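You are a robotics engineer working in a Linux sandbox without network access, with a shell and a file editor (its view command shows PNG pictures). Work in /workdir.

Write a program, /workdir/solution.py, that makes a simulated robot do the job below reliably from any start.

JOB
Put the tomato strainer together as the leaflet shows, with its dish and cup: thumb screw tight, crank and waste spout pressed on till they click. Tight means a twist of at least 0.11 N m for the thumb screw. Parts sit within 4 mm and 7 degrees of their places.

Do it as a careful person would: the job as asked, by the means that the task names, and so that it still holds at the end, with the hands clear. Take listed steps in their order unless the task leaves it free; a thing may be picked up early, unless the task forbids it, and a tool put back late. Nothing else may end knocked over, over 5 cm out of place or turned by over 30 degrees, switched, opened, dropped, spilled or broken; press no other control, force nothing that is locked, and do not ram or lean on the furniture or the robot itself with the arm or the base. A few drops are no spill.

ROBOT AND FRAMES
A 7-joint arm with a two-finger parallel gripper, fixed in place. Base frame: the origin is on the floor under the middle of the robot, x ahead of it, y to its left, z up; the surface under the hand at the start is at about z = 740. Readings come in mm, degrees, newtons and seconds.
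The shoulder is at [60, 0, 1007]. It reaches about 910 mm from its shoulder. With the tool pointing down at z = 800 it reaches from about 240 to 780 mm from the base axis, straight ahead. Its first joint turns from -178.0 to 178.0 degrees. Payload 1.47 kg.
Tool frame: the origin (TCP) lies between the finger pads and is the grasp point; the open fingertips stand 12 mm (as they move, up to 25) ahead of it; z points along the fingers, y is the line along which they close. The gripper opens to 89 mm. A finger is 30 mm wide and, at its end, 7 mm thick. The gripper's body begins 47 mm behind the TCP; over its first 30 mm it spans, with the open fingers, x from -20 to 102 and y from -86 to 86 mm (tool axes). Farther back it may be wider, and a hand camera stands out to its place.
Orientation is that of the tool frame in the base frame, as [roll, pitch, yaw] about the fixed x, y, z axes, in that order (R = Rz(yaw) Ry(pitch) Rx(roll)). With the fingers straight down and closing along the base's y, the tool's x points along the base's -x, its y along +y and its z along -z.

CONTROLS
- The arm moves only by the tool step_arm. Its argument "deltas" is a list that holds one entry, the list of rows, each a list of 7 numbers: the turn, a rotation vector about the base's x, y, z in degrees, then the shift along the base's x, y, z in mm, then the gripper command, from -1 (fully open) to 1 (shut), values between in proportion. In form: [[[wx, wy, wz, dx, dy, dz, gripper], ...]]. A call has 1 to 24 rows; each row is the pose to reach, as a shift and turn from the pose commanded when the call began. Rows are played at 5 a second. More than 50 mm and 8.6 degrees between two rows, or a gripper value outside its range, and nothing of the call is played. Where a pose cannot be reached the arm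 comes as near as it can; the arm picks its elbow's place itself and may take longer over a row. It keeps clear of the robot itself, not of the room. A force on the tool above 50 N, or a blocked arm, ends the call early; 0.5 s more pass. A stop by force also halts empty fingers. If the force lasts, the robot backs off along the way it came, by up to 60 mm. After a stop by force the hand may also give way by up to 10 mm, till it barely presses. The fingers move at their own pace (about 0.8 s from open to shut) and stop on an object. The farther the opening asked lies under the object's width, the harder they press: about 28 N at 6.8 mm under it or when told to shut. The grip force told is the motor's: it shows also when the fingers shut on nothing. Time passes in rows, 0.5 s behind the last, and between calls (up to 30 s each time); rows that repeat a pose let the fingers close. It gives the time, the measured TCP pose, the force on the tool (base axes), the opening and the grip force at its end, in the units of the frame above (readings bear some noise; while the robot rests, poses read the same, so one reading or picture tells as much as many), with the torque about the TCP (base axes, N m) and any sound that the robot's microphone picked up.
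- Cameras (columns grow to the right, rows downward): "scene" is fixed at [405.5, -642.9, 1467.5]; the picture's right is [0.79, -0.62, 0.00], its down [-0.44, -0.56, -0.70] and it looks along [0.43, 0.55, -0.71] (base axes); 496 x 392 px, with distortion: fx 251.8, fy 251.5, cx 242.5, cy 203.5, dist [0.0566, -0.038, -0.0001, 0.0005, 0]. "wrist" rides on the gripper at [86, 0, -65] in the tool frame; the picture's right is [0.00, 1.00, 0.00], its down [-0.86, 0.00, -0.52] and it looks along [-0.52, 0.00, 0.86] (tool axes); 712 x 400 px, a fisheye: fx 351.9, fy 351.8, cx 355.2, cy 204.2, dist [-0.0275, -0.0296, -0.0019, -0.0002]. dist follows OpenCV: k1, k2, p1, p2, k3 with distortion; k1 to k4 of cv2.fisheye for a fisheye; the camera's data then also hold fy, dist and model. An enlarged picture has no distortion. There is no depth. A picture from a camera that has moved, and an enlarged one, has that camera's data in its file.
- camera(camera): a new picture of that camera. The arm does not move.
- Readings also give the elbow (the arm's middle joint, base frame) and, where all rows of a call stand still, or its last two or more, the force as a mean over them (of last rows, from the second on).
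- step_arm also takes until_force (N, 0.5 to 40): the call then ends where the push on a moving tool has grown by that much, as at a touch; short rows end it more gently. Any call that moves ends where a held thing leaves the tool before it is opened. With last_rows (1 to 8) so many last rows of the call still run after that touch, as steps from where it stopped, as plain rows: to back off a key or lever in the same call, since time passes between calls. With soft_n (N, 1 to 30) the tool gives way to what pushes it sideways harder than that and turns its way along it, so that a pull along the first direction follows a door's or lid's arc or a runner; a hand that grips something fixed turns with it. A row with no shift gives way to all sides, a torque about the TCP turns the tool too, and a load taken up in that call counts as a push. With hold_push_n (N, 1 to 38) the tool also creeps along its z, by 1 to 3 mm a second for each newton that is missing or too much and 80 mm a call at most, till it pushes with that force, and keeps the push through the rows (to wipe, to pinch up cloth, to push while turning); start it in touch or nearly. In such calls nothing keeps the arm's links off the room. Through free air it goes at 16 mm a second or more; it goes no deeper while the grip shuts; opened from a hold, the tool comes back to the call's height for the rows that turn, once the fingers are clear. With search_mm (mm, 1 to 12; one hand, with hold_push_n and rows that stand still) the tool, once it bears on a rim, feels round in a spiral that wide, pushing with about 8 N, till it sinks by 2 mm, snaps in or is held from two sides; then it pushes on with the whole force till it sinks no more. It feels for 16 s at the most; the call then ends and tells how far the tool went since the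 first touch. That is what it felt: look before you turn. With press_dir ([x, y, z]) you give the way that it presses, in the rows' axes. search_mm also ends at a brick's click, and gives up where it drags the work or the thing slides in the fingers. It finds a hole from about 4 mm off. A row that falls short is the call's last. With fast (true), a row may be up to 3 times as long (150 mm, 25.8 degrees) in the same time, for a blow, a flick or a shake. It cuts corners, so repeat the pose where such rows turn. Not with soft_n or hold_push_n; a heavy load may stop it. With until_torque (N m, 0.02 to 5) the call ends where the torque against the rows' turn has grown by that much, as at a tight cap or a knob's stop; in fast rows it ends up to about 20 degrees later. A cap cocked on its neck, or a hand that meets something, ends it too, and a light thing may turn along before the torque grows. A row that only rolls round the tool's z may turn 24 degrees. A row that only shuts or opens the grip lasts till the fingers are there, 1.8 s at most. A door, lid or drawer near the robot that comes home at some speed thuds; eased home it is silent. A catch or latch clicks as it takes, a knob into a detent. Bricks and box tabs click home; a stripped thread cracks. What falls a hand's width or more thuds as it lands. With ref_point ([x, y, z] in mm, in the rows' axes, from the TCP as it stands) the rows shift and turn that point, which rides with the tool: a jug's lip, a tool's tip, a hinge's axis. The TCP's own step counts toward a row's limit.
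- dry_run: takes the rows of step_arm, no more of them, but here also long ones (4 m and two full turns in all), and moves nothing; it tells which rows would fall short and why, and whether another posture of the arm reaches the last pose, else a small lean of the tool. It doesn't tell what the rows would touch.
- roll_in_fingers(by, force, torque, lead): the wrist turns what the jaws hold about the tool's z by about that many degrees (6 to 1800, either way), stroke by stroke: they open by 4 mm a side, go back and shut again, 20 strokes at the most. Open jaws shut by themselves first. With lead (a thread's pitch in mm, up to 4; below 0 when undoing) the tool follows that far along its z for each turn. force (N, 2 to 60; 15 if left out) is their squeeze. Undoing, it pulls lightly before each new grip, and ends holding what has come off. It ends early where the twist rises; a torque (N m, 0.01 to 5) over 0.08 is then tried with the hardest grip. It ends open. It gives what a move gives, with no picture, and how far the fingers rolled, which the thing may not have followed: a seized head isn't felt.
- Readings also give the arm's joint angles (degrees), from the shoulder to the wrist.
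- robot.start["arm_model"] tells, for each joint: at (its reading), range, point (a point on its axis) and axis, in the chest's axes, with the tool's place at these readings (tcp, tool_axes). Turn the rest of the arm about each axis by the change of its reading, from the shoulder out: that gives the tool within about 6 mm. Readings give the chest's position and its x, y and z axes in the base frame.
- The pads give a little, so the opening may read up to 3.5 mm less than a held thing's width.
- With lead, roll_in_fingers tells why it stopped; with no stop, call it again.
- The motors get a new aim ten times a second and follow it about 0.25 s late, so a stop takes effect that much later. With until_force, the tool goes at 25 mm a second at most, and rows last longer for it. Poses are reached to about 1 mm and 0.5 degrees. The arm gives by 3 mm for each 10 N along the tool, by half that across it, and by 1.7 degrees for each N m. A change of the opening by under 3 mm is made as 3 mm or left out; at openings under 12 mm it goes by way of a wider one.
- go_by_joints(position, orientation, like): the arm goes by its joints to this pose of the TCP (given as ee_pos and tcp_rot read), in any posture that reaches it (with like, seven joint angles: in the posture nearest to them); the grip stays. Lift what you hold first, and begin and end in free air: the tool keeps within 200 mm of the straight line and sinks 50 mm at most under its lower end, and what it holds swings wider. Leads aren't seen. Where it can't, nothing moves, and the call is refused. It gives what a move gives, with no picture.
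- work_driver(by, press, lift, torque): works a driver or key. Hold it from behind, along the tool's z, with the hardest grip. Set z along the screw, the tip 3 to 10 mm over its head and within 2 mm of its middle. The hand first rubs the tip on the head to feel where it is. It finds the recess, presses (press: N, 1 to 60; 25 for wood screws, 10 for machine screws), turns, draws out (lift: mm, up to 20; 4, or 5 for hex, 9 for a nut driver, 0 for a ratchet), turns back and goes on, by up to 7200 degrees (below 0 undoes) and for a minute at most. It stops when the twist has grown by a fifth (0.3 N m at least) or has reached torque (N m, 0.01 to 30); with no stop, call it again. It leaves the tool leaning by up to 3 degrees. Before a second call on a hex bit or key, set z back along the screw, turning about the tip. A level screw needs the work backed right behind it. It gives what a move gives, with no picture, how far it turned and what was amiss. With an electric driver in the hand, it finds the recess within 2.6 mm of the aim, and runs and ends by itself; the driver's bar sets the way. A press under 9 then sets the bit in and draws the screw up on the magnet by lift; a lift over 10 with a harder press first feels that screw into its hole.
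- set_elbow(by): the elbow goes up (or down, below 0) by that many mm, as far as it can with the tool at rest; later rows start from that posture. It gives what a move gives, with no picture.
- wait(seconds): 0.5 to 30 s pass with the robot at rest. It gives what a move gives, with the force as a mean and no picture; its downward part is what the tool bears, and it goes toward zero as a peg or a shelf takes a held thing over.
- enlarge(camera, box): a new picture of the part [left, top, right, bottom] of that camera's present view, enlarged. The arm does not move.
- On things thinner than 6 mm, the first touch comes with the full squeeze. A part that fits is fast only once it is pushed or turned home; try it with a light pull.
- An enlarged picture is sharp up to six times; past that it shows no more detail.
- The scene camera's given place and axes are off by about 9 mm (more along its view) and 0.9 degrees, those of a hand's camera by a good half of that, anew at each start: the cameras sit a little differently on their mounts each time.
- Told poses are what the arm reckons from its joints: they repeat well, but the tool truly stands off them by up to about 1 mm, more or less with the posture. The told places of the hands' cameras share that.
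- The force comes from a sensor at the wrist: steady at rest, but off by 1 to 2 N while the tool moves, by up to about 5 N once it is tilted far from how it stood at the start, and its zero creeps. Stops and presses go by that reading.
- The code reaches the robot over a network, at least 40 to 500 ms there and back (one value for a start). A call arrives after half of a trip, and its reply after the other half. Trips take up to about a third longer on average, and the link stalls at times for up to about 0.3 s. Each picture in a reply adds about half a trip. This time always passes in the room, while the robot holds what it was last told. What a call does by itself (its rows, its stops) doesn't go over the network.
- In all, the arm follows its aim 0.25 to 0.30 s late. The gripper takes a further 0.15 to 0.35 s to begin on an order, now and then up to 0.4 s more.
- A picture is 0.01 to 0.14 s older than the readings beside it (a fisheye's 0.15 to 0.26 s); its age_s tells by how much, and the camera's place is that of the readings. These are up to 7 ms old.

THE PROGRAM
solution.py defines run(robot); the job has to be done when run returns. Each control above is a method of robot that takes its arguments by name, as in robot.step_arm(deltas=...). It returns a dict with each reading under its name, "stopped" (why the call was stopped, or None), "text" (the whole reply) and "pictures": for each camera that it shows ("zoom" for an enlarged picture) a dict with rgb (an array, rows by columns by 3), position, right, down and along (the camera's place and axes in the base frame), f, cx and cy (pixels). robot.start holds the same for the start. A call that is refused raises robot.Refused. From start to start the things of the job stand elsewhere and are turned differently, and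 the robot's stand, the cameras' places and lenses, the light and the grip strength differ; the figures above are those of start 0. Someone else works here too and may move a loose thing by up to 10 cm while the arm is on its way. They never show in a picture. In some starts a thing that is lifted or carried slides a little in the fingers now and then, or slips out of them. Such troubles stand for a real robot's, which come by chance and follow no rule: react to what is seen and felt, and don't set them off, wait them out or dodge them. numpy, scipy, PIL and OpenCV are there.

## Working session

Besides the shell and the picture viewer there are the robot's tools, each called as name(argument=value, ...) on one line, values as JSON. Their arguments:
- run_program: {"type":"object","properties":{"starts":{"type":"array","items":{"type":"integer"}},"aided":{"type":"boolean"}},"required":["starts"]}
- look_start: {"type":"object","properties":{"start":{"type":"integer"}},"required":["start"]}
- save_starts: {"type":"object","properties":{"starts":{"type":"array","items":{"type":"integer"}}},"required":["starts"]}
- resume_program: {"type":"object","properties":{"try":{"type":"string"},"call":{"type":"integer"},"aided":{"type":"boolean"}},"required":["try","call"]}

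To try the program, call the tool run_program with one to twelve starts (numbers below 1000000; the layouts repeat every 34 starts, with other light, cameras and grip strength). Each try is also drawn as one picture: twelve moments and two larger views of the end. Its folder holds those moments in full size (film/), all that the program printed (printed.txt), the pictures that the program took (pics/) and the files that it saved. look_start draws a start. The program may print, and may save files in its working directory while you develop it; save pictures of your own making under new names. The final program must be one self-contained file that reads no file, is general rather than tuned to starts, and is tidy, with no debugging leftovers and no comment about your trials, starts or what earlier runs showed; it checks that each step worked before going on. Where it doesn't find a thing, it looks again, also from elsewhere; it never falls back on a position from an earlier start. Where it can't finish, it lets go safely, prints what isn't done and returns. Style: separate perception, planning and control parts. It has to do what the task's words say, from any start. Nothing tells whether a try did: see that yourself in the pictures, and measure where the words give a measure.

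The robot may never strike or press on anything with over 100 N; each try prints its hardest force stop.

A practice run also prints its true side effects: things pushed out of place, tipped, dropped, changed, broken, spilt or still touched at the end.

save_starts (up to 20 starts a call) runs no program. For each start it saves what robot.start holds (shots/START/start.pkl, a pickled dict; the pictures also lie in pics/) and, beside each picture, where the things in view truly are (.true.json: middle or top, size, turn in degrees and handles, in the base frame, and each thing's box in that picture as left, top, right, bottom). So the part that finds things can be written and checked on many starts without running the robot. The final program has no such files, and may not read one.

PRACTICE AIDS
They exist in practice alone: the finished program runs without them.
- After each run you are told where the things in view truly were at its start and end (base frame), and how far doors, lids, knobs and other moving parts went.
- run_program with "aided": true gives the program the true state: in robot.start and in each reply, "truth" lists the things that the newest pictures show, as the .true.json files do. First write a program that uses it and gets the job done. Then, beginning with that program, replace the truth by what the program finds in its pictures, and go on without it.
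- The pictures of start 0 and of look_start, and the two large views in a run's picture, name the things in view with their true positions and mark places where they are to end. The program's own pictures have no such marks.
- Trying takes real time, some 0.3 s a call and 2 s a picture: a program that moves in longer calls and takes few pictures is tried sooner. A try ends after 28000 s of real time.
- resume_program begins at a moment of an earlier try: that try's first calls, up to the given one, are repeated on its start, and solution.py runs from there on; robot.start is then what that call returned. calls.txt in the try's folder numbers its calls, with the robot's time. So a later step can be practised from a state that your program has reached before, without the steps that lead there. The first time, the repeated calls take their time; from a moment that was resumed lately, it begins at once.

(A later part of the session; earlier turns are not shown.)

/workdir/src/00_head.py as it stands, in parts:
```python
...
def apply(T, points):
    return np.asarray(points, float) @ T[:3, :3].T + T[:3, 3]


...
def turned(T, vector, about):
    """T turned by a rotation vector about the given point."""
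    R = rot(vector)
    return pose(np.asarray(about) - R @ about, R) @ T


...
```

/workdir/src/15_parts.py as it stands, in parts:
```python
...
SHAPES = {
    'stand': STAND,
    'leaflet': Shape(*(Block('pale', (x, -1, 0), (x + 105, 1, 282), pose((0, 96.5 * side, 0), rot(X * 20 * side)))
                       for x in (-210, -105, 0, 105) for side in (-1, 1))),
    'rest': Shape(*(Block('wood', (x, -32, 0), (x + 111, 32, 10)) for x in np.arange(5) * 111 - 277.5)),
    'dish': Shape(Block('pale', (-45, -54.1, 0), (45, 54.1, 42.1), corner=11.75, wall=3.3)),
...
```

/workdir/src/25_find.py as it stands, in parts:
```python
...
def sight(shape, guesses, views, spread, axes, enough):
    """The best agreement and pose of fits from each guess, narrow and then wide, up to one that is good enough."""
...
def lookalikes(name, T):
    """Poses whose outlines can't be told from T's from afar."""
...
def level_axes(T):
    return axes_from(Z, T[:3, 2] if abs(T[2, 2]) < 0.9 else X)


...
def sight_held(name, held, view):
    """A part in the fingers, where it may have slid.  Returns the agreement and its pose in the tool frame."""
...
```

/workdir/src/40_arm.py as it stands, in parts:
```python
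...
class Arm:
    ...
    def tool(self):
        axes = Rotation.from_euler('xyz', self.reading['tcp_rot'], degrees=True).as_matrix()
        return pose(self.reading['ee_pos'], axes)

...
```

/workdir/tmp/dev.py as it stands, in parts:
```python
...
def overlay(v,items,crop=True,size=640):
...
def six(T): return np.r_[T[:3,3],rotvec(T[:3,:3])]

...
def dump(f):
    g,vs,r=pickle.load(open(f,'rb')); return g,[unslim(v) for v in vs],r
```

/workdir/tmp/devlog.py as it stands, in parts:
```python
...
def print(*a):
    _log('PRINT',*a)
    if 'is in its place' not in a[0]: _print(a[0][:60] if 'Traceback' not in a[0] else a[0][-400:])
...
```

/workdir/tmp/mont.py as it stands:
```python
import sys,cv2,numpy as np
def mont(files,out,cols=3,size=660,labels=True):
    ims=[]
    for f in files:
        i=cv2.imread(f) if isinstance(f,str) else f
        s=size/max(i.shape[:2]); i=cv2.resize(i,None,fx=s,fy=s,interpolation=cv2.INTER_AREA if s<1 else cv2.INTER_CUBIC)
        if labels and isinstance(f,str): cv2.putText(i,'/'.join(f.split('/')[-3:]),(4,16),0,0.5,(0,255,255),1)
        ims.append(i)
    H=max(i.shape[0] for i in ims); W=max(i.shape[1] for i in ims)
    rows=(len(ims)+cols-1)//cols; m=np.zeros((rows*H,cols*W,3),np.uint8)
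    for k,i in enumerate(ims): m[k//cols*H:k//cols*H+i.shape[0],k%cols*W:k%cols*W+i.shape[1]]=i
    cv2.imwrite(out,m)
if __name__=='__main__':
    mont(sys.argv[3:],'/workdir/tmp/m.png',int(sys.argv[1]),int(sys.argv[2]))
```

```bash
cd /workdir && ls runs/056_start214/*.pkl | head -60 && cat src/32_room.py && cat tmp/devlog.py && sed -n 1,215p src/10_shapes.py
```

```text
runs/056_start214/d0033_survey.pkl
runs/056_start214/d0038_lying_dish.pkl
runs/056_start214/d0044_held_dish.pkl
runs/056_start214/d0051_held_dish.pkl
runs/056_start214/d0056_seated_dish.pkl
runs/056_start214/d0062_lying_cup.pkl
runs/056_start214/d0068_held_cup.pkl
runs/056_start214/d0074_held_cup.pkl
runs/056_start214/d0079_seated_cup.pkl
runs/056_start214/d0084_lying_auger.pkl
runs/056_start214/d0090_held_auger.pkl
runs/056_start214/d0097_held_auger.pkl
runs/056_start214/d0104_seated_auger.pkl
runs/056_start214/d0109_lying_screen.pkl
runs/056_start214/d0115_held_screen.pkl
runs/056_start214/d0122_held_screen.pkl
runs/056_start214/d0129_seated_screen.pkl
runs/056_start214/d0135_seated_screen.pkl
runs/056_start214/d0139_lying_screen.pkl
runs/056_start214/d0144_held_screen.pkl
runs/056_start214/d0154_seated_screen.pkl
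runs/056_start214/d0159_lying_screw.pkl
runs/056_start214/d0165_held_screw.pkl
runs/056_start214/d0174_held_screw.pkl
runs/056_start214/d0180_seated_screw.pkl
runs/056_start214/d0199_seated_screw.pkl
runs/056_start214/d0204_lying_bushing.pkl
runs/056_start214/d0210_held_bushing.pkl
runs/056_start214/d0232_any_bushing.pkl
runs/056_start214/d0232_lying_bushing.pkl
runs/056_start214/d0238_lying_bushing.pkl
runs/056_start214/d0244_held_bushing.pkl
runs/056_start214/d0252_seated_screen.pkl
runs/056_start214/d0256_seated_screen.pkl
runs/056_start214/d0261_lying_bushing.pkl
runs/056_start214/d0267_held_bushing.pkl
runs/056_start214/d0274_held_bushing.pkl
runs/056_start214/d0280_seated_bushing.pkl
runs/056_start214/d0282_seated_dish.pkl
runs/056_start214/d0284_seated_cup.pkl
runs/056_start214/d0289_lying_crank.pkl
runs/056_start214/d0304_any_crank.pkl
runs/056_start214/d0304_lying_crank.pkl
runs/056_start214/d0310_lying_crank.pkl
runs/056_start214/d0316_held_crank.pkl
runs/056_start214/d0325_held_crank.pkl
runs/056_start214/d0330_held_crank.pkl
runs/056_start214/d0335_held_crank.pkl
runs/056_start214/d0340_held_crank.pkl
runs/056_start214/d0345_held_crank.pkl
runs/056_start214/d0350_held_crank.pkl
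runs/056_start214/d0364_seated_screen.pkl
runs/056_start214/d0366_seated_bushing.pkl
runs/056_start214/d0368_noroute.pkl
runs/056_start214/d0369_noroute.pkl
runs/056_start214/d0372_seated_bushing.pkl
runs/056_start214/d0375_noroute.pkl
runs/056_start214/d0376_noroute.pkl
runs/056_start214/d0381_lying_crank.pkl
runs/056_start214/d0387_held_crank.pkl
# =============================================================================
# Planning: keeping clear of things
# =============================================================================

OBSTACLES = {**SHAPES,
             'rest': Shape(Block('wood', (-277.5, -32, 0), (277.5, 32, 10)),
                           Block('wood', (-277.5, -26, 0), (277.5, 26, 45))),
             'block': Shape(SHAPES['block'].solids[0]),
             'leaflet': Shape(*(Block('pale', (-210, -30 * (side < 0), 0), (210, 30 * (side > 0), 282),
                                      pose((0, -96.5 * side, 0), rot(X * -20 * side))) for side in (-1, 1)))}

# What has to be free about the stand: where the crank swings, and where auger and screen come in.
WORK_SPACE = Shape(rod('pale', (88, -158), (88, -65), place=BARREL),
                   rod('pale', (45, MOUTH_X), (45, 400), place=BARREL))


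@lru_cache(None)
def part_skin(name):
    return SHAPES[name].skin(9)


class Room:
    """Where things are, and what the hand holds: (name, pose in the tool frame) or None."""
    FAR, MARGIN, FOREARM_RADIUS = 40.0, 25.0, 65.0

    def __init__(self):
        self.places = {}
        self.load = None
        self.table = None

    @contextmanager
    def supposing(self, changes):
        """The room as it would be with some things at other places, or at none."""
        places = self.places
        self.places = {name: T for name, T in {**places, **changes}.items() if T is not None}
        try:
            yield
        finally:
            self.places = places

    def centre(self, name):
        return apply(self.places[name], SHAPES[name].centre)

    def is_over(self, name, point, margin=0.0):
        """Whether the point lies over a thing's outline."""
        if name not in self.places:
            return False
        local, points = apply(inverse(self.places[name]), point)[:2], SHAPES[name].points[:, :2]
        return bool(np.all((local > points.min(0) - margin) & (local < points.max(0) + margin)))

    def may_lie_at(self, point):
        return not self.is_over('leaflet', point) and (self.table is None or self.from_table_edge(point) > -30)

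    def from_table_edge(self, point):
        return cv2.pointPolygonTest(self.table, (float(point[0]), float(point[1])), True)

    def from_work_space(self, points):
        return WORK_SPACE.distance(self.places['stand'], points).min()

    def is_in_the_way(self, name):
        return name in self.places and self.from_work_space(apply(self.places[name], part_skin(name))) < 0

    def hidden_share(self, name, tool):
        """How much of a part the things round it hide from the hand's camera."""
        points = apply(self.places[name], part_skin(name)[::len(part_skin(name)) // 40 + 1])
        hidden = np.zeros(len(points), bool)
        for other, T in self.places.items():
            if other != name and norm(self.centre(other) - self.centre(name)) < SHAPES[other].radius + 200:
                hidden |= SHAPES[other].hides(T, points, apply(tool, EYE))
        return hidden.mean()

    def gap(self, points, ignore=(), nearest=FAR):
        """How near the points come to the table or a thing."""
        if 'table' not in ignore:
            nearest = min(nearest, points[:, 2].min() - TABLE)
        for name, T in self.places.items():
            shape = OBSTACLES[name]
            if name in ignore:
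                continue
            local = apply(inverse(T), points)
            near = np.all((local > shape.points.min(0) - nearest) & (local < shape.points.max(0) + nearest), axis=1)
            if near.any():
                nearest = min(nearest, shape.distance(T, points[near]).min())
        return nearest

    def hand_points(self, tool, opening, loaded=True):
        points = hand_skin(round(opening))
        if self.load and loaded:
            points = np.vstack([points, apply(self.load[1], part_skin(self.load[0]))])
        return apply(tool, points)

    def clearance(self, tool, opening, joints=None, ignore=(), loaded=True):
        """How near the arm, the hand and its load come to anything; minus infinity out of reach."""
        joints = best_posture(tool) if joints is None else joints
        if joints is None:
            return -np.inf
        elbow, wrist = elbow_and_wrist(joints)
        forearm = self.gap(np.linspace(elbow[0], wrist[0], 8), set(ignore) - {'table'}, self.FAR + self.FOREARM_RADIUS)
        return min(self.gap(self.hand_points(tool, opening, loaded), ignore), forearm - self.FOREARM_RADIUS)




# ---------------------------------------------------------------- dev logging
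import pickle as _pk, time as _tm, traceback as _tb, os as _os
np.set_printoptions(precision=1, suppress=True, linewidth=200)
RESUME = globals().get('RESUME'); STOP_AFTER = globals().get('STOP_AFTER'); ONLY = globals().get('ONLY')
_NM={'pulp dish':'dish','skins cup':'cup','strainer auger':'auger','strainer screen':'screen','shaft bushing':'bushing','strainer hopper':'hopper','strainer plunger':'plunger','thumb screw':'screw','strainer crank':'crank','waste spout':'spout','drying rest':'rest','peg block':'block','tomato strainer leaflet':'leaflet'}
class _D: calls=0; clock=0.0; truth={}; n=0; job=None; t0=_tm.process_time()
def _six(T): return np.r_[T[:3,3],rotvec(T[:3,:3])]
def _desc(T):
    if T is None: return 'None'
    l,f=lean_and_facing(T); return f'{T[:3,3].round()} lean {norm(l):.0f}>{heading(T[:3,2]):.0f} face {f:.0f}'
_LOG=open('log.txt','w'); _print=print
def _log(*a): _print(f'[{_D.calls} {_D.clock:.0f}s]',*a,file=_LOG,flush=True)
def print(*a):
    _log('PRINT',*a)
    if 'is in its place' not in a[0]: _print(a[0][:60] if 'Traceback' not in a[0] else a[0][-400:])
class _Robot:
    def __init__(s,r): s.r=r; s.start=r.start; s.Refused=r.Refused
    def __getattr__(s,name):
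        def call(**k):
            try: rep=getattr(s.r,name)(**k)
            except s.r.Refused as e:
                _log('REFUSED',name,str(e)[:60],np.array(k.get('position',[])).round(),np.array(k.get('like',[])).round(),'from',_D.job.arm.tool[:3,3].round(),_D.job.arm.joints.round()); raise
            _D.calls+=1; _D.clock=rep.get('clock',_D.clock)
            h=[l for l in rep['text'].splitlines() if 'heard' in l]
            if rep.get('stopped') or h: _log('  ',name,str(rep.get('stopped')).replace('the force on the tool changed by as much as was asked; the commanded pose','force')[:(25 if 'as was asked;' in str(rep.get('stopped')) else 150)],h,'F',np.array(rep.get('ft_force',[0]*3)),'gap',rep.get('finger_gap'))
            tr=rep.get('truth') or []
            if rep.get('pictures'):
                for t in (tr.get('things',[]) if isinstance(tr,dict) else tr):
                    n=_NM.get(t['name'],t['name']); old=_D.truth.get(n); _D.truth[n]=t
                    if old and n!=getattr(_D,'cur',None) and norm(np.array(old['centre'])-t['centre'])>4: _log('   TRUTH moved',n,old['centre'],'->',t['centre'],t['yaw'],t['tilt'])
            return rep
        return call
def _overlay(v,items,size=480):
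    im=v.rgb[:,:,::-1].copy(); s=size/max(v.size); im=cv2.resize(im,None,fx=s,fy=s,interpolation=cv2.INTER_AREA)
    for sh,T in items:
        p,_=sh.edges(T,v.eye,7/v.scale_at(apply(T,sh.centre)))
        for c,pl in v.covers:
            if c is not sh and type(sh) is Shape or c is v.covers[0][0]: p=p[~c.hides(pl,p,v.eye)]
        u=v.project(p)
        for q in (u[v.holds(u)]+0.5)*s-0.5: cv2.circle(im,(int(q[0]*16),int(q[1]*16)),10,(255,0,255),-1,cv2.LINE_AA,4)
    return im
def _save(tag,v,items,size=480):
    cv2.imwrite(f'o{_D.calls:04d}_{tag}.jpg',_overlay(v,items,size),[cv2.IMWRITE_JPEG_QUALITY,88])
def _dump(tag,*x): _pk.dump(x,open(f'd{_D.calls:04d}_{tag}.pkl','wb'))
def _slim(v):
    import copy; w=copy.copy(v); w.__dict__={k:x for k,x in v.__dict__.items() if k not in('lab','colours','rgb','covers')}
    nm={id(s):n for n,s in SHAPES.items()}
    return dict(w.__dict__,png=cv2.imencode('.png',v.rgb)[1],gap=_D.job.arm.gap,covers=[(nm[id(c)],T) for c,T in v.covers[1:]])
def _err(n,T):
    t=_D.truth.get(n); return '' if not t else f"err {apply(T,SHAPES[n].centre)-t['centre']} (true {t['centre']} {t['yaw']}/{t['tilt']})"
def _wrapf(name,post):
    f=globals()[name]
    def g(*a,**k):
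        r=f(*a,**k); post(r,*a,**k); return r
    globals()[name]=g
def _wrapm(cls,name,pre=None,post=None):
    f=getattr(cls,name)
    def g(s,*a,**k):
        if pre: pre(s,*a,**k)
        r=f(s,*a,**k)
        if post: post(r,s,*a,**k)
        return r
    g.__name__=name; setattr(cls,name,g)
def _p_lying(r,n,guess,views,free=False):
    _log(f'   lying {n} q={r[0]:.2f} moved {(r[1]-guess)[:3,3]} {turn_between(r[1],guess):.0f}deg',_err(n,r[1])); _save('lying_'+n,views[0],[(SHAPES[n],r[1])]); _dump('lying_'+n,guess,[_slim(v) for v in views],r)
def _p_held(r,n,held,view):
    gap=_D.job.arm.gap
    _log(f'   held {n} q={r[0]:.2f} gap {gap} change {_six(r[1]@inverse(held))}',_err(n,view.tool@r[1])); _save('held_'+n,view,[(SHAPES[n],view.tool@r[1])]); _dump('held_'+n,held,[_slim(view)],r)
def _p_seated(r,n,guess,views):
    _log(f'   seated {n} q={r[0]:.2f} offsets {np.array(_D.job.fitter.offsets(n,r[1]))} in stand {_six(inverse(_D.job.room.places["stand"])@r[1])[:3]}',_err(n,r[1])); _save('seated_'+n,views[0],[(SHAPES[n],r[1])]); _dump('seated_'+n,guess,[_slim(v) for v in views],r)
def _p_any(r,n,guesses,views):
    _log(f'   anyhow {n} q={r[0]:.2f} z {r[1][:3,2].round(2).tolist()}',_err(n,r[1])); _dump('any_'+n,guesses,[_slim(v) for v in views],r)
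    for i,v in enumerate(views): _save(f'any{i}_'+n,v,[(SHAPES[n],r[1])])
_wrapf('sight_anyhow',_p_any); _wrapf('sight_lying',_p_lying); _wrapf('sight_held',_p_held); _wrapf('sight_seated',_p_seated)
def _p_cal(r,stand,mount,views):
    _log('   stand',_six(r[1]),'mount',_six(inverse(mount)@r[2]).round(2).tolist(),'agree',[round(float(agreement(STAND,r[1],[v])),2) for v in views])
    for i,v in enumerate(views): _save(f'cal{i}',v,[(STAND,r[1])])
_wrapf('sight_stand_and_mount',_p_cal)
def _p_spot(r,s,names,views):
    if 'screw' in names:
        _log('   table',s.room.table[:,0].min(0),s.room.table[:,0].max(0))
        _log('   spotted',' '.join(f"{n}:"+(f"{norm(s.room.centre(n)-_D.truth[n]['centre']):.0f}" if n in _D.truth else '?') if n in s.room.places else n+':NONE' for n in names))
        for i,v in enumerate(views): _save(f'survey{i}',v,[(SHAPES[n],T) for n,T in s.room.places.items()],712)
        _dump('survey',[_slim(v) for v in views],dict(s.room.places),dict(_D.truth))
_wrapm(Scout,'spot_all',post=_p_spot)
_wrapm(Scout,'stand_from_here',post=lambda r,s,near:_log('   stand from here',apply(r@inverse(s.room.places['stand']),near)-near))
_wrapm(Scout,'search',pre=lambda s,n,last,likely:_log(' search',n,last[:3,3],len(likely)))
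_wrapm(Scout,'confirm',post=lambda r,s,n,T,likely:_log('   confirm',n,T[:3,3],r))
_wrapm(Scout,'inspect_from',pre=lambda s,T,n:s.room.hidden_share(n,T)>0.25 and _log(f'   hidden {n} {s.room.hidden_share(n,T):.2f}'))
def _p_route(r,s,manner,strain):
    start,goal=s.stations[:2]
    if r is None: _dump('noroute',s.room.places,s.room.load,s.room.table,start,s.joints,goal,s.opening,0); _log('   NO ROUTE',manner.__name__,strain,_desc(start),'->',_desc(goal),s.least.round())
    elif s.room.load: _log('   carry',manner.__name__,' > '.join(f"{apply(T@s.room.load[1],SHAPES[s.room.load[0]].centre).round()[:2]} h{s.height(T):.0f}" for T in [start]+[l[0][-1] for l in r]))
_wrapm(Router,'way',post=_p_route)
def _p_grasp(r,s,n,place,home,near=None,regrip=True,**k):
    if regrip: _log(f'  grasp {n} cost {r[0]:.0f}',k or '',*((f'#{GRIPS[n].index(r[1][0])}',_desc(r[1][1])) if r[1] else ()))
_wrapm(Planner,'grasp',post=_p_grasp)
_wrapm(Planner,'laying',post=lambda r,s,n,*a:_log('  laying',n,_desc(r)))
_wrapm(Fitter,'take',post=lambda r,s,n:_log('  took',n,'gap',s.arm.gap,s.arm.reading['finger_force']))
def _p_push(r,s,n,tool,lead):
    _log('  push',n,r,f'short by {(s.arm.tool-tool)[:3,3]@s.way_out(n):.1f}',_desc(tool),'F',s.arm.force,'gap',s.arm.gap,'j',s.arm.joints.round())
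_wrapm(Fitter,'push_home',post=_p_push)
_wrapm(Fitter,'tighten_screw',post=lambda r,s,n:_log('  tighten',r))
_wrapm(Arm,'roll',post=lambda r,s,*a:_log('   roll',[l for l in s.reading['text'].splitlines() if 'roll' in l.lower()][:2],s.tool[:3,3]))
_wrapm(Fitter,'hang_crank',pre=lambda s,n:_log('  hang crank',f"{angle_between(s.room.places['crank'][:3,0],-Z):.1f}"),post=lambda r,s,n:_log('  hung',r,f"{angle_between(s.room.places['crank'][:3,0],-Z):.1f}"))
def _p_persist(s,action,n,**k):
    _D.cur=n; e=s.scout.eyes
    _log('STEP',action.__name__,n,f'cpu {_tm.process_time()-_D.t0:.0f}')
    _pk.dump(dict(lens=e.lens,mount=e.mount,told=e.told_mount,tone=e.tone,table=s.room.table,places=s.room.places,load=s.room.load,grip=GRIPS[s.room.load[0]].index(s.fitter.grip) if s.room.load else None,opening=s.arm.opening,done=s.done,clicked=s.fitter.clicked,calls=_D.calls,truth=_D.truth),open(f's{_D.calls:04d}_{n}.state','wb'))
    if STOP_AFTER and STOP_AFTER in s.done+['survey']: raise SystemExit
_wrapm(Job,'persist',pre=_p_persist)
_Job_init=Job.__init__
def _init(s,robot):
    global SEATS
    d=_pk.load(open('/workdir/runs/'+RESUME,'rb')) if RESUME else None
    if d: robot.start=dict(robot.start,pictures={'wrist':d['lens']})
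    _Job_init(s,robot); _D.job=s
    if d:
        e=s.scout.eyes; e.mount,e.told_mount,e.tone=d['mount'],d['told'],d['tone']; s.room.places=d['places']; s.room.table=d['table']; s.room.load=d['load']; s.fitter.grip=d.get('grip') is not None and GRIPS[d['load'][0]][d['grip']]; s.arm.opening=d['opening']; _D.calls=d['calls']; _D.truth=d['truth']
        s.fitter.clicked=d.get('clicked',globals().get('CLICKED',set()))
        s.scout.survey=lambda:None; p=s.persist
        s.persist=lambda a,n,**k: True if n in d['done'] and n not in s.done else p(a,n,**k)
Job.__init__=_init
def _traced(name):
    f=getattr(Job,name)
    def g(s):
        try: return f(s)
        except Mishap: raise
        except Exception: print('Traceback '+_tb.format_exc()[-900:]); raise
    g.__name__=name; setattr(Job,name,g)
for _n in ('work','empty_hand','withdraw'): _traced(_n)
_run=run
def run(robot):
    try: _run(_Robot(robot))
    except SystemExit: _log('stopped for dev')
    except Exception: print('Traceback '+_tb.format_exc()[-900:])
    _log(f'END cpu {_tm.process_time()-_D.t0:.0f}')
def _p_follow(r,s,poses,**k):
    if not r and poses and not is_near(s.tool,poses[-1],4,3): _log('   SHORT',_desc(poses[-1]),'got',_desc(s.tool),s.joints.round(),s.reading['text'][:160].replace('\n',' '))
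_wrapm(Arm,'follow',post=_p_follow)
def _p_swing(r,s,T,j):
    if not is_near(s.tool,T,4,3) or np.abs(s.joints-j).max()>25: _log('   SWING off',_desc(T),'got',_desc(s.tool),s.joints.round(),'wanted',j.round())
_wrapm(Arm,'swing',post=_p_swing)

_wrapm(Fitter,'level_spout',post=lambda r,s,n:_log('  levelled',r,apply(inverse(s.room.places['stand']),s.room.centre('spout'))-(174,0,104.8)))
# =============================================================================
# Models: solids, the parts, the stand
# =============================================================================

class Lathe:
    """Solid of revolution about its z; profile is a closed list of (r, z)."""

    def __init__(self, colour, profile, place=None, smooth=()):
        self.colour = colour
        self.profile = np.array(profile, float)
        self.place = pose() if place is None else place
        self.faces = [(a, b) for a, b in zip(self.profile, np.roll(self.profile, -1, 0))
                      if a[0] > 0 or b[0] > 0]
        self.creases = [p for i, p in enumerate(self.profile) if p[0] > 0 and i not in smooth]

    @staticmethod
    def ring(r, z, count):
        a = np.arange(count) * 2 * np.pi / count
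        return np.column_stack([r * np.cos(a), r * np.sin(a), np.full(count, z)])

    def edges(self, eye, spacing):
        """Points and tangents of the creases, and of the outline seen from the eye."""
        points, tangents = [], []
        for r, z in self.creases:
            ring = self.ring(r, z, max(10, int(2 * np.pi * r / spacing)))
            points.append(ring)
            tangents.append(np.cross(Z, ring))
        for (r0, z0), (r1, z1) in self.faces:
            if z1 - z0 < 1:
                continue
            cosine = (r0 + (r1 - r0) / (z1 - z0) * (eye[2] - z0)) / max(np.hypot(*eye[:2]), 1e-6)
            if abs(cosine) >= 1:
                continue
            for side in (-1, 1):
                out = bearing(heading(eye) + side * np.degrees(np.arccos(cosine)))
                line = sample_line(r0 * out + z0 * Z, r1 * out + z1 * Z, spacing / 2)
                points.append(line[0])
                tangents.append(line[1])
        return np.vstack(points), np.vstack(tangents)

    def hides(self, points, rays):
        hidden = np.zeros(len(points), bool)
        p, d = points[:, :2], rays[:, :2]
        with np.errstate(divide='ignore', invalid='ignore'):
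            for (r0, z0), (r1, z1) in self.faces:
                if z0 == z1:
                    s = (z0 - points[:, 2]) / rays[:, 2]
                    r = np.linalg.norm(p + d * s[:, None], axis=1)
                    hidden |= (s > 0) & (r > min(r0, r1)) & (r < max(r0, r1))
                    continue
                slope = (r1 - r0) / (z1 - z0)
                r, dr = r0 + slope * (points[:, 2] - z0), slope * rays[:, 2]
                a, b, c = (d * d).sum(1) - dr * dr, (p * d).sum(1) - r * dr, (p * p).sum(1) - r * r
                root = np.sqrt(b * b - a * c)
                for s in ((-b - root) / a, (-b + root) / a):
                    z = points[:, 2] + s * rays[:, 2]
                    hidden |= (s > 0) & (z > min(z0, z1)) & (z < max(z0, z1))
        return hidden

    def lumps(self):
        """Point sets whose convex hulls make up the solid's outer form."""
        return [np.vstack([self.ring(*a, 20), self.ring(*b, 20)]) for a, b in self.faces if b[1] > a[1]]

    def distance(self, points):
        """Distance of points from the surface, below zero inside."""
        flat = np.column_stack([np.hypot(points[:, 0], points[:, 1]), points[:, 2]])
        nearest = np.full(len(points), np.inf)
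        inside = np.zeros(len(points), bool)
        for a, b in self.faces:
            t = np.clip((flat - a) @ (b - a) / ((b - a) @ (b - a)), 0, 1)
            nearest = np.minimum(nearest, np.linalg.norm(flat - a - t[:, None] * (b - a), axis=1))
            if a[1] != b[1]:
                t = (flat[:, 1] - a[1]) / (b[1] - a[1])
                inside ^= (t >= 0) & (t < 1) & (flat[:, 0] < a[0] + t * (b[0] - a[0]))
        return np.where(inside, -nearest, nearest)


class Block:
    """Box between two corners, with its upright edges rounded; with a wall, an open tray."""
    FOOT, RIM = 5.0, 0.6  # a tray is rounded: its outline is that far above its bottom, and below its top

    def __init__(self, colour, low, high, place=None, corner=0.0, wall=0.0):
        self.colour, self.corner, self.wall = colour, corner, wall
        low, high = np.array(low, float), np.array(high, float)
        self.half = (high - low) / 2
        self.place = (pose() if place is None else place) @ pose((low + high) / 2)

    def loop(self, z, inset=0.0):
        radius = max(self.corner - inset, 0.0)
        arc = (0, 30, 60, 90) if radius else (0,)
        reach = self.half * (1, 1, 0) - (radius + inset) * (X + Y)
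        return np.array([reach * np.sign(bearing(q + 45)) + radius * bearing(q + a) + z * Z
                         for q in (0, 90, 180, 270) for a in arc])

    def edges(self, eye, spacing):
        top, bottom = self.loop(self.half[2]), self.loop(-self.half[2])
        lines = [] if self.corner else list(zip(top, bottom))
        if self.wall:
            inner, foot = self.loop(self.half[2], self.wall), self.loop(self.FOOT - self.half[2], self.RIM)
            for i in range(len(top)):
                faces_eye = np.cross(top[i] - top[i - 1], Z) @ (eye - top[i]) > 0
                lines += [(loop[i - 1], loop[i]) for loop in ((inner, foot) if faces_eye else (top - Z * self.RIM,))]
        else:
            lines += [(loop[i - 1], loop[i]) for loop in (top, bottom) for i in range(len(top))]
        points, tangents = zip(*(sample_line(a, b, spacing) for a, b in lines))
        return np.vstack(points), np.vstack(tangents)

    def hides(self, points, rays):
        half = self.half - 0.3 * self.corner * (X + Y) - Z * self.wall / 2
        with np.errstate(divide='ignore', invalid='ignore'):
            a, b = (-half - points) / rays, (half - points) / rays
            enter, leave = np.minimum(a, b).max(1), np.maximum(a, b).min(1)
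            hidden = leave > np.maximum(enter, 0)
            if self.wall:
                hidden &= (points + rays * np.maximum(enter, 0)[:, None])[:, 2] < half[2] - 1
        return hidden

    def lumps(self):
        return [np.vstack([self.loop(self.half[2]), self.loop(-self.half[2], self.wall)])]

    def distance(self, points):
        q = np.abs(points[:, :2]) - self.half[:2] + self.corner
        side = np.linalg.norm(np.maximum(q, 0), axis=1) + np.minimum(q.max(1), 0) - self.corner
        q = np.column_stack([side, np.abs(points[:, 2]) - self.half[2]])
        outer = np.linalg.norm(np.maximum(q, 0), axis=1) + np.minimum(q.max(1), 0)
        if not self.wall:
            return outer
        return np.maximum(outer, np.minimum(-side - self.wall, points[:, 2] + self.half[2] - self.wall))


class Coil:
    """Round bead wound about z; stations lists (z, outer radius) for each half turn."""

    def __init__(self, colour, stations, bead):
        self.colour, self.bead, self.place = colour, bead, pose()
        stations = np.array(stations, float)
        steps = np.arange(len(stations))
        t = np.arange(0, steps[-1] + 1e-6, 1 / 18)
        r = np.interp(t, steps, stations[:, 1]) - bead
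        self.path = np.column_stack([r * np.cos(np.pi * t), -r * np.sin(np.pi * t),
                                     np.interp(t, steps, stations[:, 0])])

    def edges(self, eye, spacing):
        tangents = np.gradient(self.path, axis=0)
        out = self.bead * unit(np.cross(tangents, eye - self.path))
        return np.vstack([self.path + out, self.path - out]), np.vstack([tangents, tangents])

    def hides(self, points, rays):
        along = rays @ self.path.T - (points * rays).sum(1)[:, None]
        square = (points ** 2).sum(1)[:, None] + (self.path ** 2).sum(1) - 2 * points @ self.path.T
        return ((along > 0) & (square - along ** 2 < (0.9 * self.bead) ** 2)).any(1)

    def lumps(self):
        ball = self.bead * np.vstack([np.eye(3), -np.eye(3)])
        return [(self.path[i:i + 7:3, None] + ball).reshape(-1, 3) for i in range(0, len(self.path) - 1, 6)]

    def distance(self, points):
        return np.linalg.norm(points[:, None] - self.path[::3], axis=2).min(1) - self.bead


def sample_line(a, b, spacing):
    count = max(1, int(norm(b - a) / spacing))
    t = (np.arange(count)[:, None] + 0.5) / count
    return a + t * (b - a), np.tile(b - a, (count, 1))


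class Shape:
    """A thing made of solids, whose edges are known to within exact_to."""

    def __init__(self, *solids, exact_to=0.45):
        self.solids, self.exact_to = solids, exact_to
        self.lumps = [(s.colour, apply(s.place, lump)) for s in solids for lump in s.lumps()]
        self.points = np.vstack([lump for _, lump in self.lumps])
        self.lump_centres = np.array([lump.mean(0) for _, lump in self.lumps])
        self.round = not any(isinstance(s, Block) for s in solids)
        self.centre = (self.points.min(0) + self.points.max(0)) / 2
        self.radius = float(np.linalg.norm(self.points - self.centre, axis=1).max())

    def edges(self, T, eye, spacing):
        """Points and tangents, in the base frame, of the edges that the eye sees."""
        points, tangents = [], []
        for solid in self.solids:
            place = T @ solid.place
            p, t = solid.edges(apply(inverse(place), eye), spacing)
            points.append(apply(place, p))
            tangents.append(unit(t) @ place[:3, :3].T)
        points, tangents = np.vstack(points), np.vstack(tangents)
        seen = ~self.hides(T, points, eye)
        return points[seen], tangents[seen]

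    def hides(self, T, points, eye):
        """Which of the points the thing, at T, hides from the eye."""
        rays = unit(eye - points)
        hidden = np.zeros(len(points), bool)
        for solid in self.solids:
            place = T @ solid.place
            hidden |= solid.hides(apply(inverse(place), points + 0.8 * rays), rays @ place[:3, :3])
        return hidden

    def skin(self, spacing):
        """Points all over the outer form, about that far apart."""
        points = []
        for _, lump in self.lumps:
            a, b = np.split(lump, 2)
            loops = [a + t * (b - a) for t in np.linspace(0, 1, int(norm(b[0] - a[0]) / spacing) + 2)]
            for loop in loops + [(loop + loop.mean(0)) / 2 for loop in (a, b)]:
                for p, q in zip(loop, np.roll(loop, -1, 0)):
                    points.append(np.linspace(p, q, int(norm(q - p) / spacing) + 1, endpoint=False))
        points = np.vstack(points)
        return points[np.unique(np.round(points / (0.5 * spacing)), axis=0, return_index=True)[1]]

    def distance(self, T, points):
        return np.min([s.distance(apply(inverse(T @ s.place), points)) for s in self.solids], axis=0)
```

```bash
cd /workdir && cat > tmp/flip.py <<'EOF'
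from dev import *
for f in ['d0232_any_bushing','d0232_lying_bushing','d0238_lying_bushing','d0261_lying_bushing']:
    g,vs,r=dump('/workdir/runs/056_start214/'+f+'.pkl')
    print(f,len(vs),'q',r[0],six(r[1]),'z',r[1][:3,2],'low',apply(r[1],SHAPES['bushing'].points)[:,2].min())
    gs=g if isinstance(g,list) else [g]
    for G in gs:
        out=[]
        for L in lookalikes('bushing',G):
            q,T=sight(SHAPES['bushing'],[L],vs,(10,10,.6,.5,.5,10),level_axes(G),1)
            out.append(f"q {q:.2f} z {T[:3,2].round(2)} low {apply(T,SHAPES['bushing'].points)[:,2].min():.1f}")
        print('   ',out)
EOF
cd tmp && python3 flip.py; grep -n "bushing" ../runs/056_start214/log.txt | head -60
```

```text
d0232_any_bushing 3 q 0.8575316095063872 [516.68 348.45 732.78   0.09   0.34  -9.4 ] z [ 0.01 -0.    1.  ] low 732.7347395894916
    ['q 0.69 z [-0.01 -0.01 -1.  ] low 740.1', 'q 0.80 z [ 0.01 -0.    1.  ] low 733.2']
    ['q 0.13 z [ 0.87  0.49 -0.  ] low 769.0', 'q 0.12 z [-0.85 -0.53 -0.  ] low 770.1']
    ['q 0.21 z [-0.7   0.72  0.  ] low 739.8', 'q 0.21 z [ 0.7  -0.71  0.  ] low 739.4']
    ['q 0.68 z [-0.01 -0.   -1.  ] low 740.2', 'q 0.86 z [ 0.01 -0.    1.  ] low 732.7']
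    ['q 0.86 z [ 0. -0.  1.] low 733.0', 'q 0.67 z [-0.01 -0.   -1.  ] low 740.2']
    ['q 0.85 z [0. 0. 1.] low 731.3', 'q 0.67 z [-0.   -0.01 -1.  ] low 738.6']
    ['q 0.68 z [-0.01 -0.   -1.  ] low 740.2', 'q 0.86 z [ 0.01 -0.    1.  ] low 732.7']
    ['q 0.86 z [ 0.   -0.01  1.  ] low 731.3', 'q 0.66 z [-0.  0. -1.] low 738.9']
    ['q 0.68 z [-0. -0. -1.] low 740.2', 'q 0.80 z [ 0.01 -0.    1.  ] low 733.3']
    ['q 0.32 z [-0.69 -0.33 -0.65] low 730.3', 'q 0.22 z [0.67 0.37 0.64] low 734.2']
    ['q 0.37 z [ 0.24 -0.7  -0.68] low 730.5', 'q 0.27 z [-0.22  0.7   0.67] low 736.1']
d0232_lying_bushing 3 q 0.3703308247508016 [513.01 358.97 756.39  68.28 121.25 -40.6 ] z [ 0.24 -0.7  -0.68] low 730.4623343105319
    ['q 0.37 z [ 0.24 -0.7  -0.68] low 730.5', 'q 0.27 z [-0.22  0.7   0.67] low 736.1']
d0238_lying_bushing 1 q 0.8012344578611129 [516.35 348.38 732.75  -0.14   0.27  -5.71] z [0. 0. 1.] low 732.7102702201046
    ['q 0.80 z [0. 0. 1.] low 732.7', 'q 0.53 z [-0.01  0.   -1.  ] low 732.7']
d0261_lying_bushing 1 q 0.6161397336895942 [529.95 388.33 755.62 -61.76 109.8  126.05] z [-0.47  0.88  0.  ] low 739.694596035609
    ['q 0.62 z [-0.47  0.88  0.  ] low 739.7', 'q 0.20 z [ 0.47 -0.88 -0.  ] low 739.7']
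3:[33 47s]    spotted leaflet:4 rest:18 block:2 hopper:2 dish:1 cup:2 auger:2 screen:3 plunger:1 spout:1 crank:2 bushing:2 screw:2
87:[199 515s] STEP fit bushing cpu 57
88:[199 515s]   grasp bushing cost 23  #0 [354. 201. 806.] lean 0>47 face 92
89:[204 524s]    lying bushing q=0.87 moved [-0.2 -1.2  0.3] 0deg err [-0.3  0.1  0.3] (true [355.0, 183.0, 786.0] 180.0/90)
90:[204 524s]   grasp bushing cost 24  #0 [354. 200. 806.] lean 0>92 face 92
91:[208 532s]   took bushing gap 29.9 4.1
92:[210 533s]    held bushing q=0.89 gap 29.9 change [ 0.1  0.1  0.6 -0.2 -0.1  0.1] err [0.1 0.1 0.3] (true [354.0, 183.0, 831.0] -160.0/90)
95:[213 538s] PRINT Trouble with the bushing: the bushing slipped out of the fingers.
96:[213 538s]  search bushing [563.6 198.5 885.5] 0
97:[232 564s]    lying bushing q=0.80 moved [ -0.4  -1.7 -27.7] 180deg err [-0.2  0.4 -6.2] (true [517.0, 348.0, 750.0] 83.0/180)
98:[232 564s]    lying bushing q=0.13 moved [ 0.7 -0.2 -1. ] 3deg err [ 3.5 -0.8 35. ] (true [517.0, 348.0, 750.0] 83.0/180)
99:[232 564s]    lying bushing q=0.21 moved [ 0.   0.3 -0.3] 1deg err [ 2.7 -2.5  5.8] (true [517.0, 348.0, 750.0] 83.0/180)
100:[232 564s]    lying bushing q=0.86 moved [  0.1   0.1 -28.2] 180deg err [-0.3  0.4 -6.7] (true [517.0, 348.0, 750.0] 83.0/180)
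101:[232 564s]    lying bushing q=0.86 moved [-0.  -0.2 -7. ] 1deg err [-0.2  0.4 -6.5] (true [517.0, 348.0, 750.0] 83.0/180)
102:[232 564s]    lying bushing q=0.85 moved [-0.1 -0.1 -0.1] 1deg err [-0.3  0.5 -8.2] (true [517.0, 348.0, 750.0] 83.0/180)
103:[232 564s]    lying bushing q=0.86 moved [  0.1   0.1 -28.2] 180deg err [-0.3  0.4 -6.7] (true [517.0, 348.0, 750.0] 83.0/180)
104:[232 564s]    lying bushing q=0.86 moved [-0.1 -0.1 -0. ] 3deg err [-0.3  0.5 -8.2] (true [517.0, 348.0, 750.0] 83.0/180)
105:[232 564s]    lying bushing q=0.80 moved [ -0.   -0.2 -27.8] 180deg err [-0.2  0.4 -6.2] (true [517.0, 348.0, 750.0] 83.0/180)
106:[232 564s]    lying bushing q=0.32 moved [0.3 0.2 0.6] 0deg err [ 2.5  1.9 -0.7] (true [517.0, 348.0, 750.0] 83.0/180)
107:[232 564s]    lying bushing q=0.37 moved [-0.1  0.6  1.3] 0deg err [-1.5  3.7 -0.7] (true [517.0, 348.0, 750.0] 83.0/180)
108:[232 564s]    anyhow bushing q=0.86 z [0.01, -0.0, 1.0] err [-0.3  0.4 -6.7] (true [517.0, 348.0, 750.0] 83.0/180)
109:[232 564s]    confirm bushing [517.2 350.1 761. ] True
110:[232 564s]   grasp bushing cost 234  #4 [513. 359. 768.] lean 60>-70 face -69
111:[238 586s]    lying bushing q=0.80 moved [-0.3 -0.1 -0. ] 4deg err [-0.6  0.4 -6.7] (true [517.0, 348.0, 750.0] 83.0/180)
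112:[238 586s]   grasp bushing cost 236  #4 [512. 359. 768.] lean 60>-66 face -66
113:[242 597s]   took bushing gap 29.7 5.8
114:[244 598s]    held bushing q=0.86 gap 29.7 change [-2.7 -0.1 -0.2 -0.3  6.1 -0.3] err [ 0.5 -0.3 -8.8] (true [517.0, 348.0, 781.0] 83.0/180)
115:[244 598s]   laying bushing [511. 424. 768.] lean 36>-60 face 119
119:[252 629s]    TRUTH moved bushing [517.0, 348.0, 781.0] -> [521.0, 405.0, 755.0] -152.0 90
122:[256 637s]   grasp bushing cost 23  #0 [517. 415. 776.] lean 0>120 face 120
123:[261 645s]    lying bushing q=0.62 moved [-0.8 -2.9 -0.3] 2deg err [ 4.  -7.4  0.6] (true [521.0, 405.0, 755.0] -152.0/90)
124:[261 645s]    lying bushing q=0.62 moved [ 0.3 -0.5 -0.3] 0deg err [ 4.  -7.4  0.6] (true [521.0, 405.0, 755.0] -152.0/90)
125:[261 645s]   grasp bushing cost 22  #0 [517. 413. 775.] lean 0>118 face 118
126:[265 653s]   took bushing gap 29.7 3.4
127:[267 654s]    TRUTH moved bushing [521.0, 405.0, 755.0] -> [521.0, 405.0, 785.0] -152.0 90
128:[267 654s]    held bushing q=0.72 gap 29.7 change [-0.4  0.   0.2 -0.1 -0.1  0.1] err [ 3.9 -7.5 -0.4] (true [521.0, 405.0, 785.0] -152.0/90)
130:[271 673s]    TRUTH moved bushing [521.0, 405.0, 785.0] -> [571.0, 218.0, 890.0] -180.0 90
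132:[274 676s]    TRUTH moved bushing [571.0, 218.0, 890.0] -> [569.0, 218.0, 845.0] -180.0 90
133:[274 676s]    held bushing q=0.71 gap 29.7 change [ 0. -0.  0. -0. -0. -0.] err [ 0.5 -8.6  0.2] (true [569.0, 218.0, 845.0] -180.0/90)
134:[276 698s]   push bushing True short by 0.1 [570. 179. 865.] lean 0>-101 face 90 F [ 1.7  5.7 -1.1] gap 30.8 j [ 23.  20.  -4. 109.   2.  51. -73.]
135:[280 703s]    TRUTH moved bushing [569.0, 218.0, 845.0] -> [570.0, 171.0, 843.0] -180.0 90
136:[280 703s]    seated bushing q=0.72 offsets [1.1 0.9 0.4] in stand [-32.1   0.1 103.9] err [ 0.1 -8.4  1.3] (true [570.0, 171.0, 843.0] -180.0/90)
137:[280 703s] PRINT The bushing is in its place.
191:[364 868s] STEP keep bushing cpu 152
192:[366 869s]    seated bushing q=0.35 offsets [1.  0.9 0.1] in stand [-32.    0.6 104.1] err [ 0.7 -8.5 -0.5] (true [570.0, 171.0, 845.0] -179.0/91)
197:[372 913s]    seated bushing q=0.89 offsets [0.5 0.5 1. ] in stand [-31.5  -0.5 104.6] err [-0.3 -9.1  0.2] (true [570.0, 171.0, 845.0] -179.0/91)
263:[483 1179s] STEP keep bushing cpu 274
264:[485 1181s]    seated bushing q=0.31 offsets [0.7 0.2 0.9] in stand [-31.7   0.3 104.5] err [ 0.4 -9.8  2.1] (true [570.0, 172.0, 843.0] -180.0/90)
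265:[489 1187s]    seated bushing q=0.89 offsets [1.9 0.7 0.4] in stand [-32.9  -0.2 104.1] err [-0.1 -8.7  1.5] (true [570.0, 172.0, 843.0] -180.0/90)
300:[548 1290s] STEP keep bushing cpu 281
301:[550 1292s]    seated bushing q=0.32 offsets [0.1 0.5 0.1] in stand [-31.1   0.1 104.3] err [ 0.2 -9.4  1.8] (true [570.0, 171.0, 843.0] 180.0/90)
302:[554 1296s]    seated bushing q=0.90 offsets [0.8 1.6 0.1] in stand [-31.8  -0.2 103.2] err [-0.  -8.8  0.7] (true [570.0, 171.0, 843.0] 180.0/90)
337:[613 1397s] STEP keep bushing cpu 288
338:[615 1398s]    seated bushing q=0.32 offsets [1.2 1.4 0.2] in stand [-32.2   0.2 103.4] err [ 0.4 -9.4  0.8] (true [570.0, 172.0, 843.0] 180.0/90)
339:[618 1402s]    seated bushing q=0.92 offsets [1.1 1.1 0.1] in stand [-32.1  -0.2 103.7] err [-0.1 -9.4  1.1] (true [570.0, 172.0, 843.0] 180.0/90)
374:[676 1503s] STEP keep bushing cpu 295
375:[678 1505s]    seated bushing q=0.28 offsets [0.1 1.1 0.1] in stand [-31.1   0.4 103.8] err [ 0.6 -9.5  1.3] (true [570.0, 171.0, 843.0] -180.0/90)
376:[681 1509s]    seated bushing q=0.89 offsets [0.9 1.7 0.1] in stand [-31.9   0.2 103.1] err [ 0.3 -8.7  0.6] (true [570.0, 171.0, 843.0] -180.0/90)
411:[739 1609s] STEP keep bushing cpu 302
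412:[741 1610s]    seated bushing q=0.30 offsets [1.4 1.6 0.2] in stand [-32.4   0.6 103.3] err [ 0.8 -9.2  0.8] (true [570.0, 172.0, 843.0] -180.0/90)
```

```bash
cd /workdir && cat > tmp/flip2.py <<'EOF'
from dev import *
B=SHAPES['bushing']
def fl(T): return turned(T,T[:3,0]*180,apply(T,Z*15))
ims=[]
for f in ['d0210_held_bushing','d0244_held_bushing','d0267_held_bushing','d0274_held_bushing']:
    g,vs,r=dump('/workdir/runs/056_start214/'+f+'.pkl')
    v=vs[0]
    a=sight_held('bushing',r[1],v); b=sight_held('bushing',fl(r[1]),v)
    print(f,'as was',round(a[0],2),'flipped',round(b[0],2))
    ims+=[overlay(v,[(B,v.tool@a[1])],size=360),overlay(v,[(B,v.tool@b[1])],size=360)]
for f in ['d0204_lying_bushing','d0261_lying_bushing']:
    g,vs,r=dump('/workdir/runs/056_start214/'+f+'.pkl')
    a,b=[sight(B,[L],vs,(10,10,.6,.5,.5,10),level_axes(g),1) for L in (g,fl(g))]
    print(f,'as was',round(a[0],2),'flipped',round(b[0],2))
    ims+=[overlay(vs[0],[(B,a[1])],size=360),overlay(vs[0],[(B,b[1])],size=360)]
for i,im in enumerate(ims): cv2.imwrite(f'/workdir/tmp/f{i:02d}.png',im)
EOF
cd tmp && python3 flip2.py && python3 mont.py 4 330 f0?.png f1?.png
```

```text
d0210_held_bushing as was 0.89 flipped 0.51
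d0244_held_bushing as was 0.83 flipped 0.74
d0267_held_bushing as was 0.72 flipped 0.71
d0274_held_bushing as was 0.71 flipped 0.65
d0204_lying_bushing as was 0.87 flipped 0.46
d0261_lying_bushing as was 0.62 flipped 0.76
```

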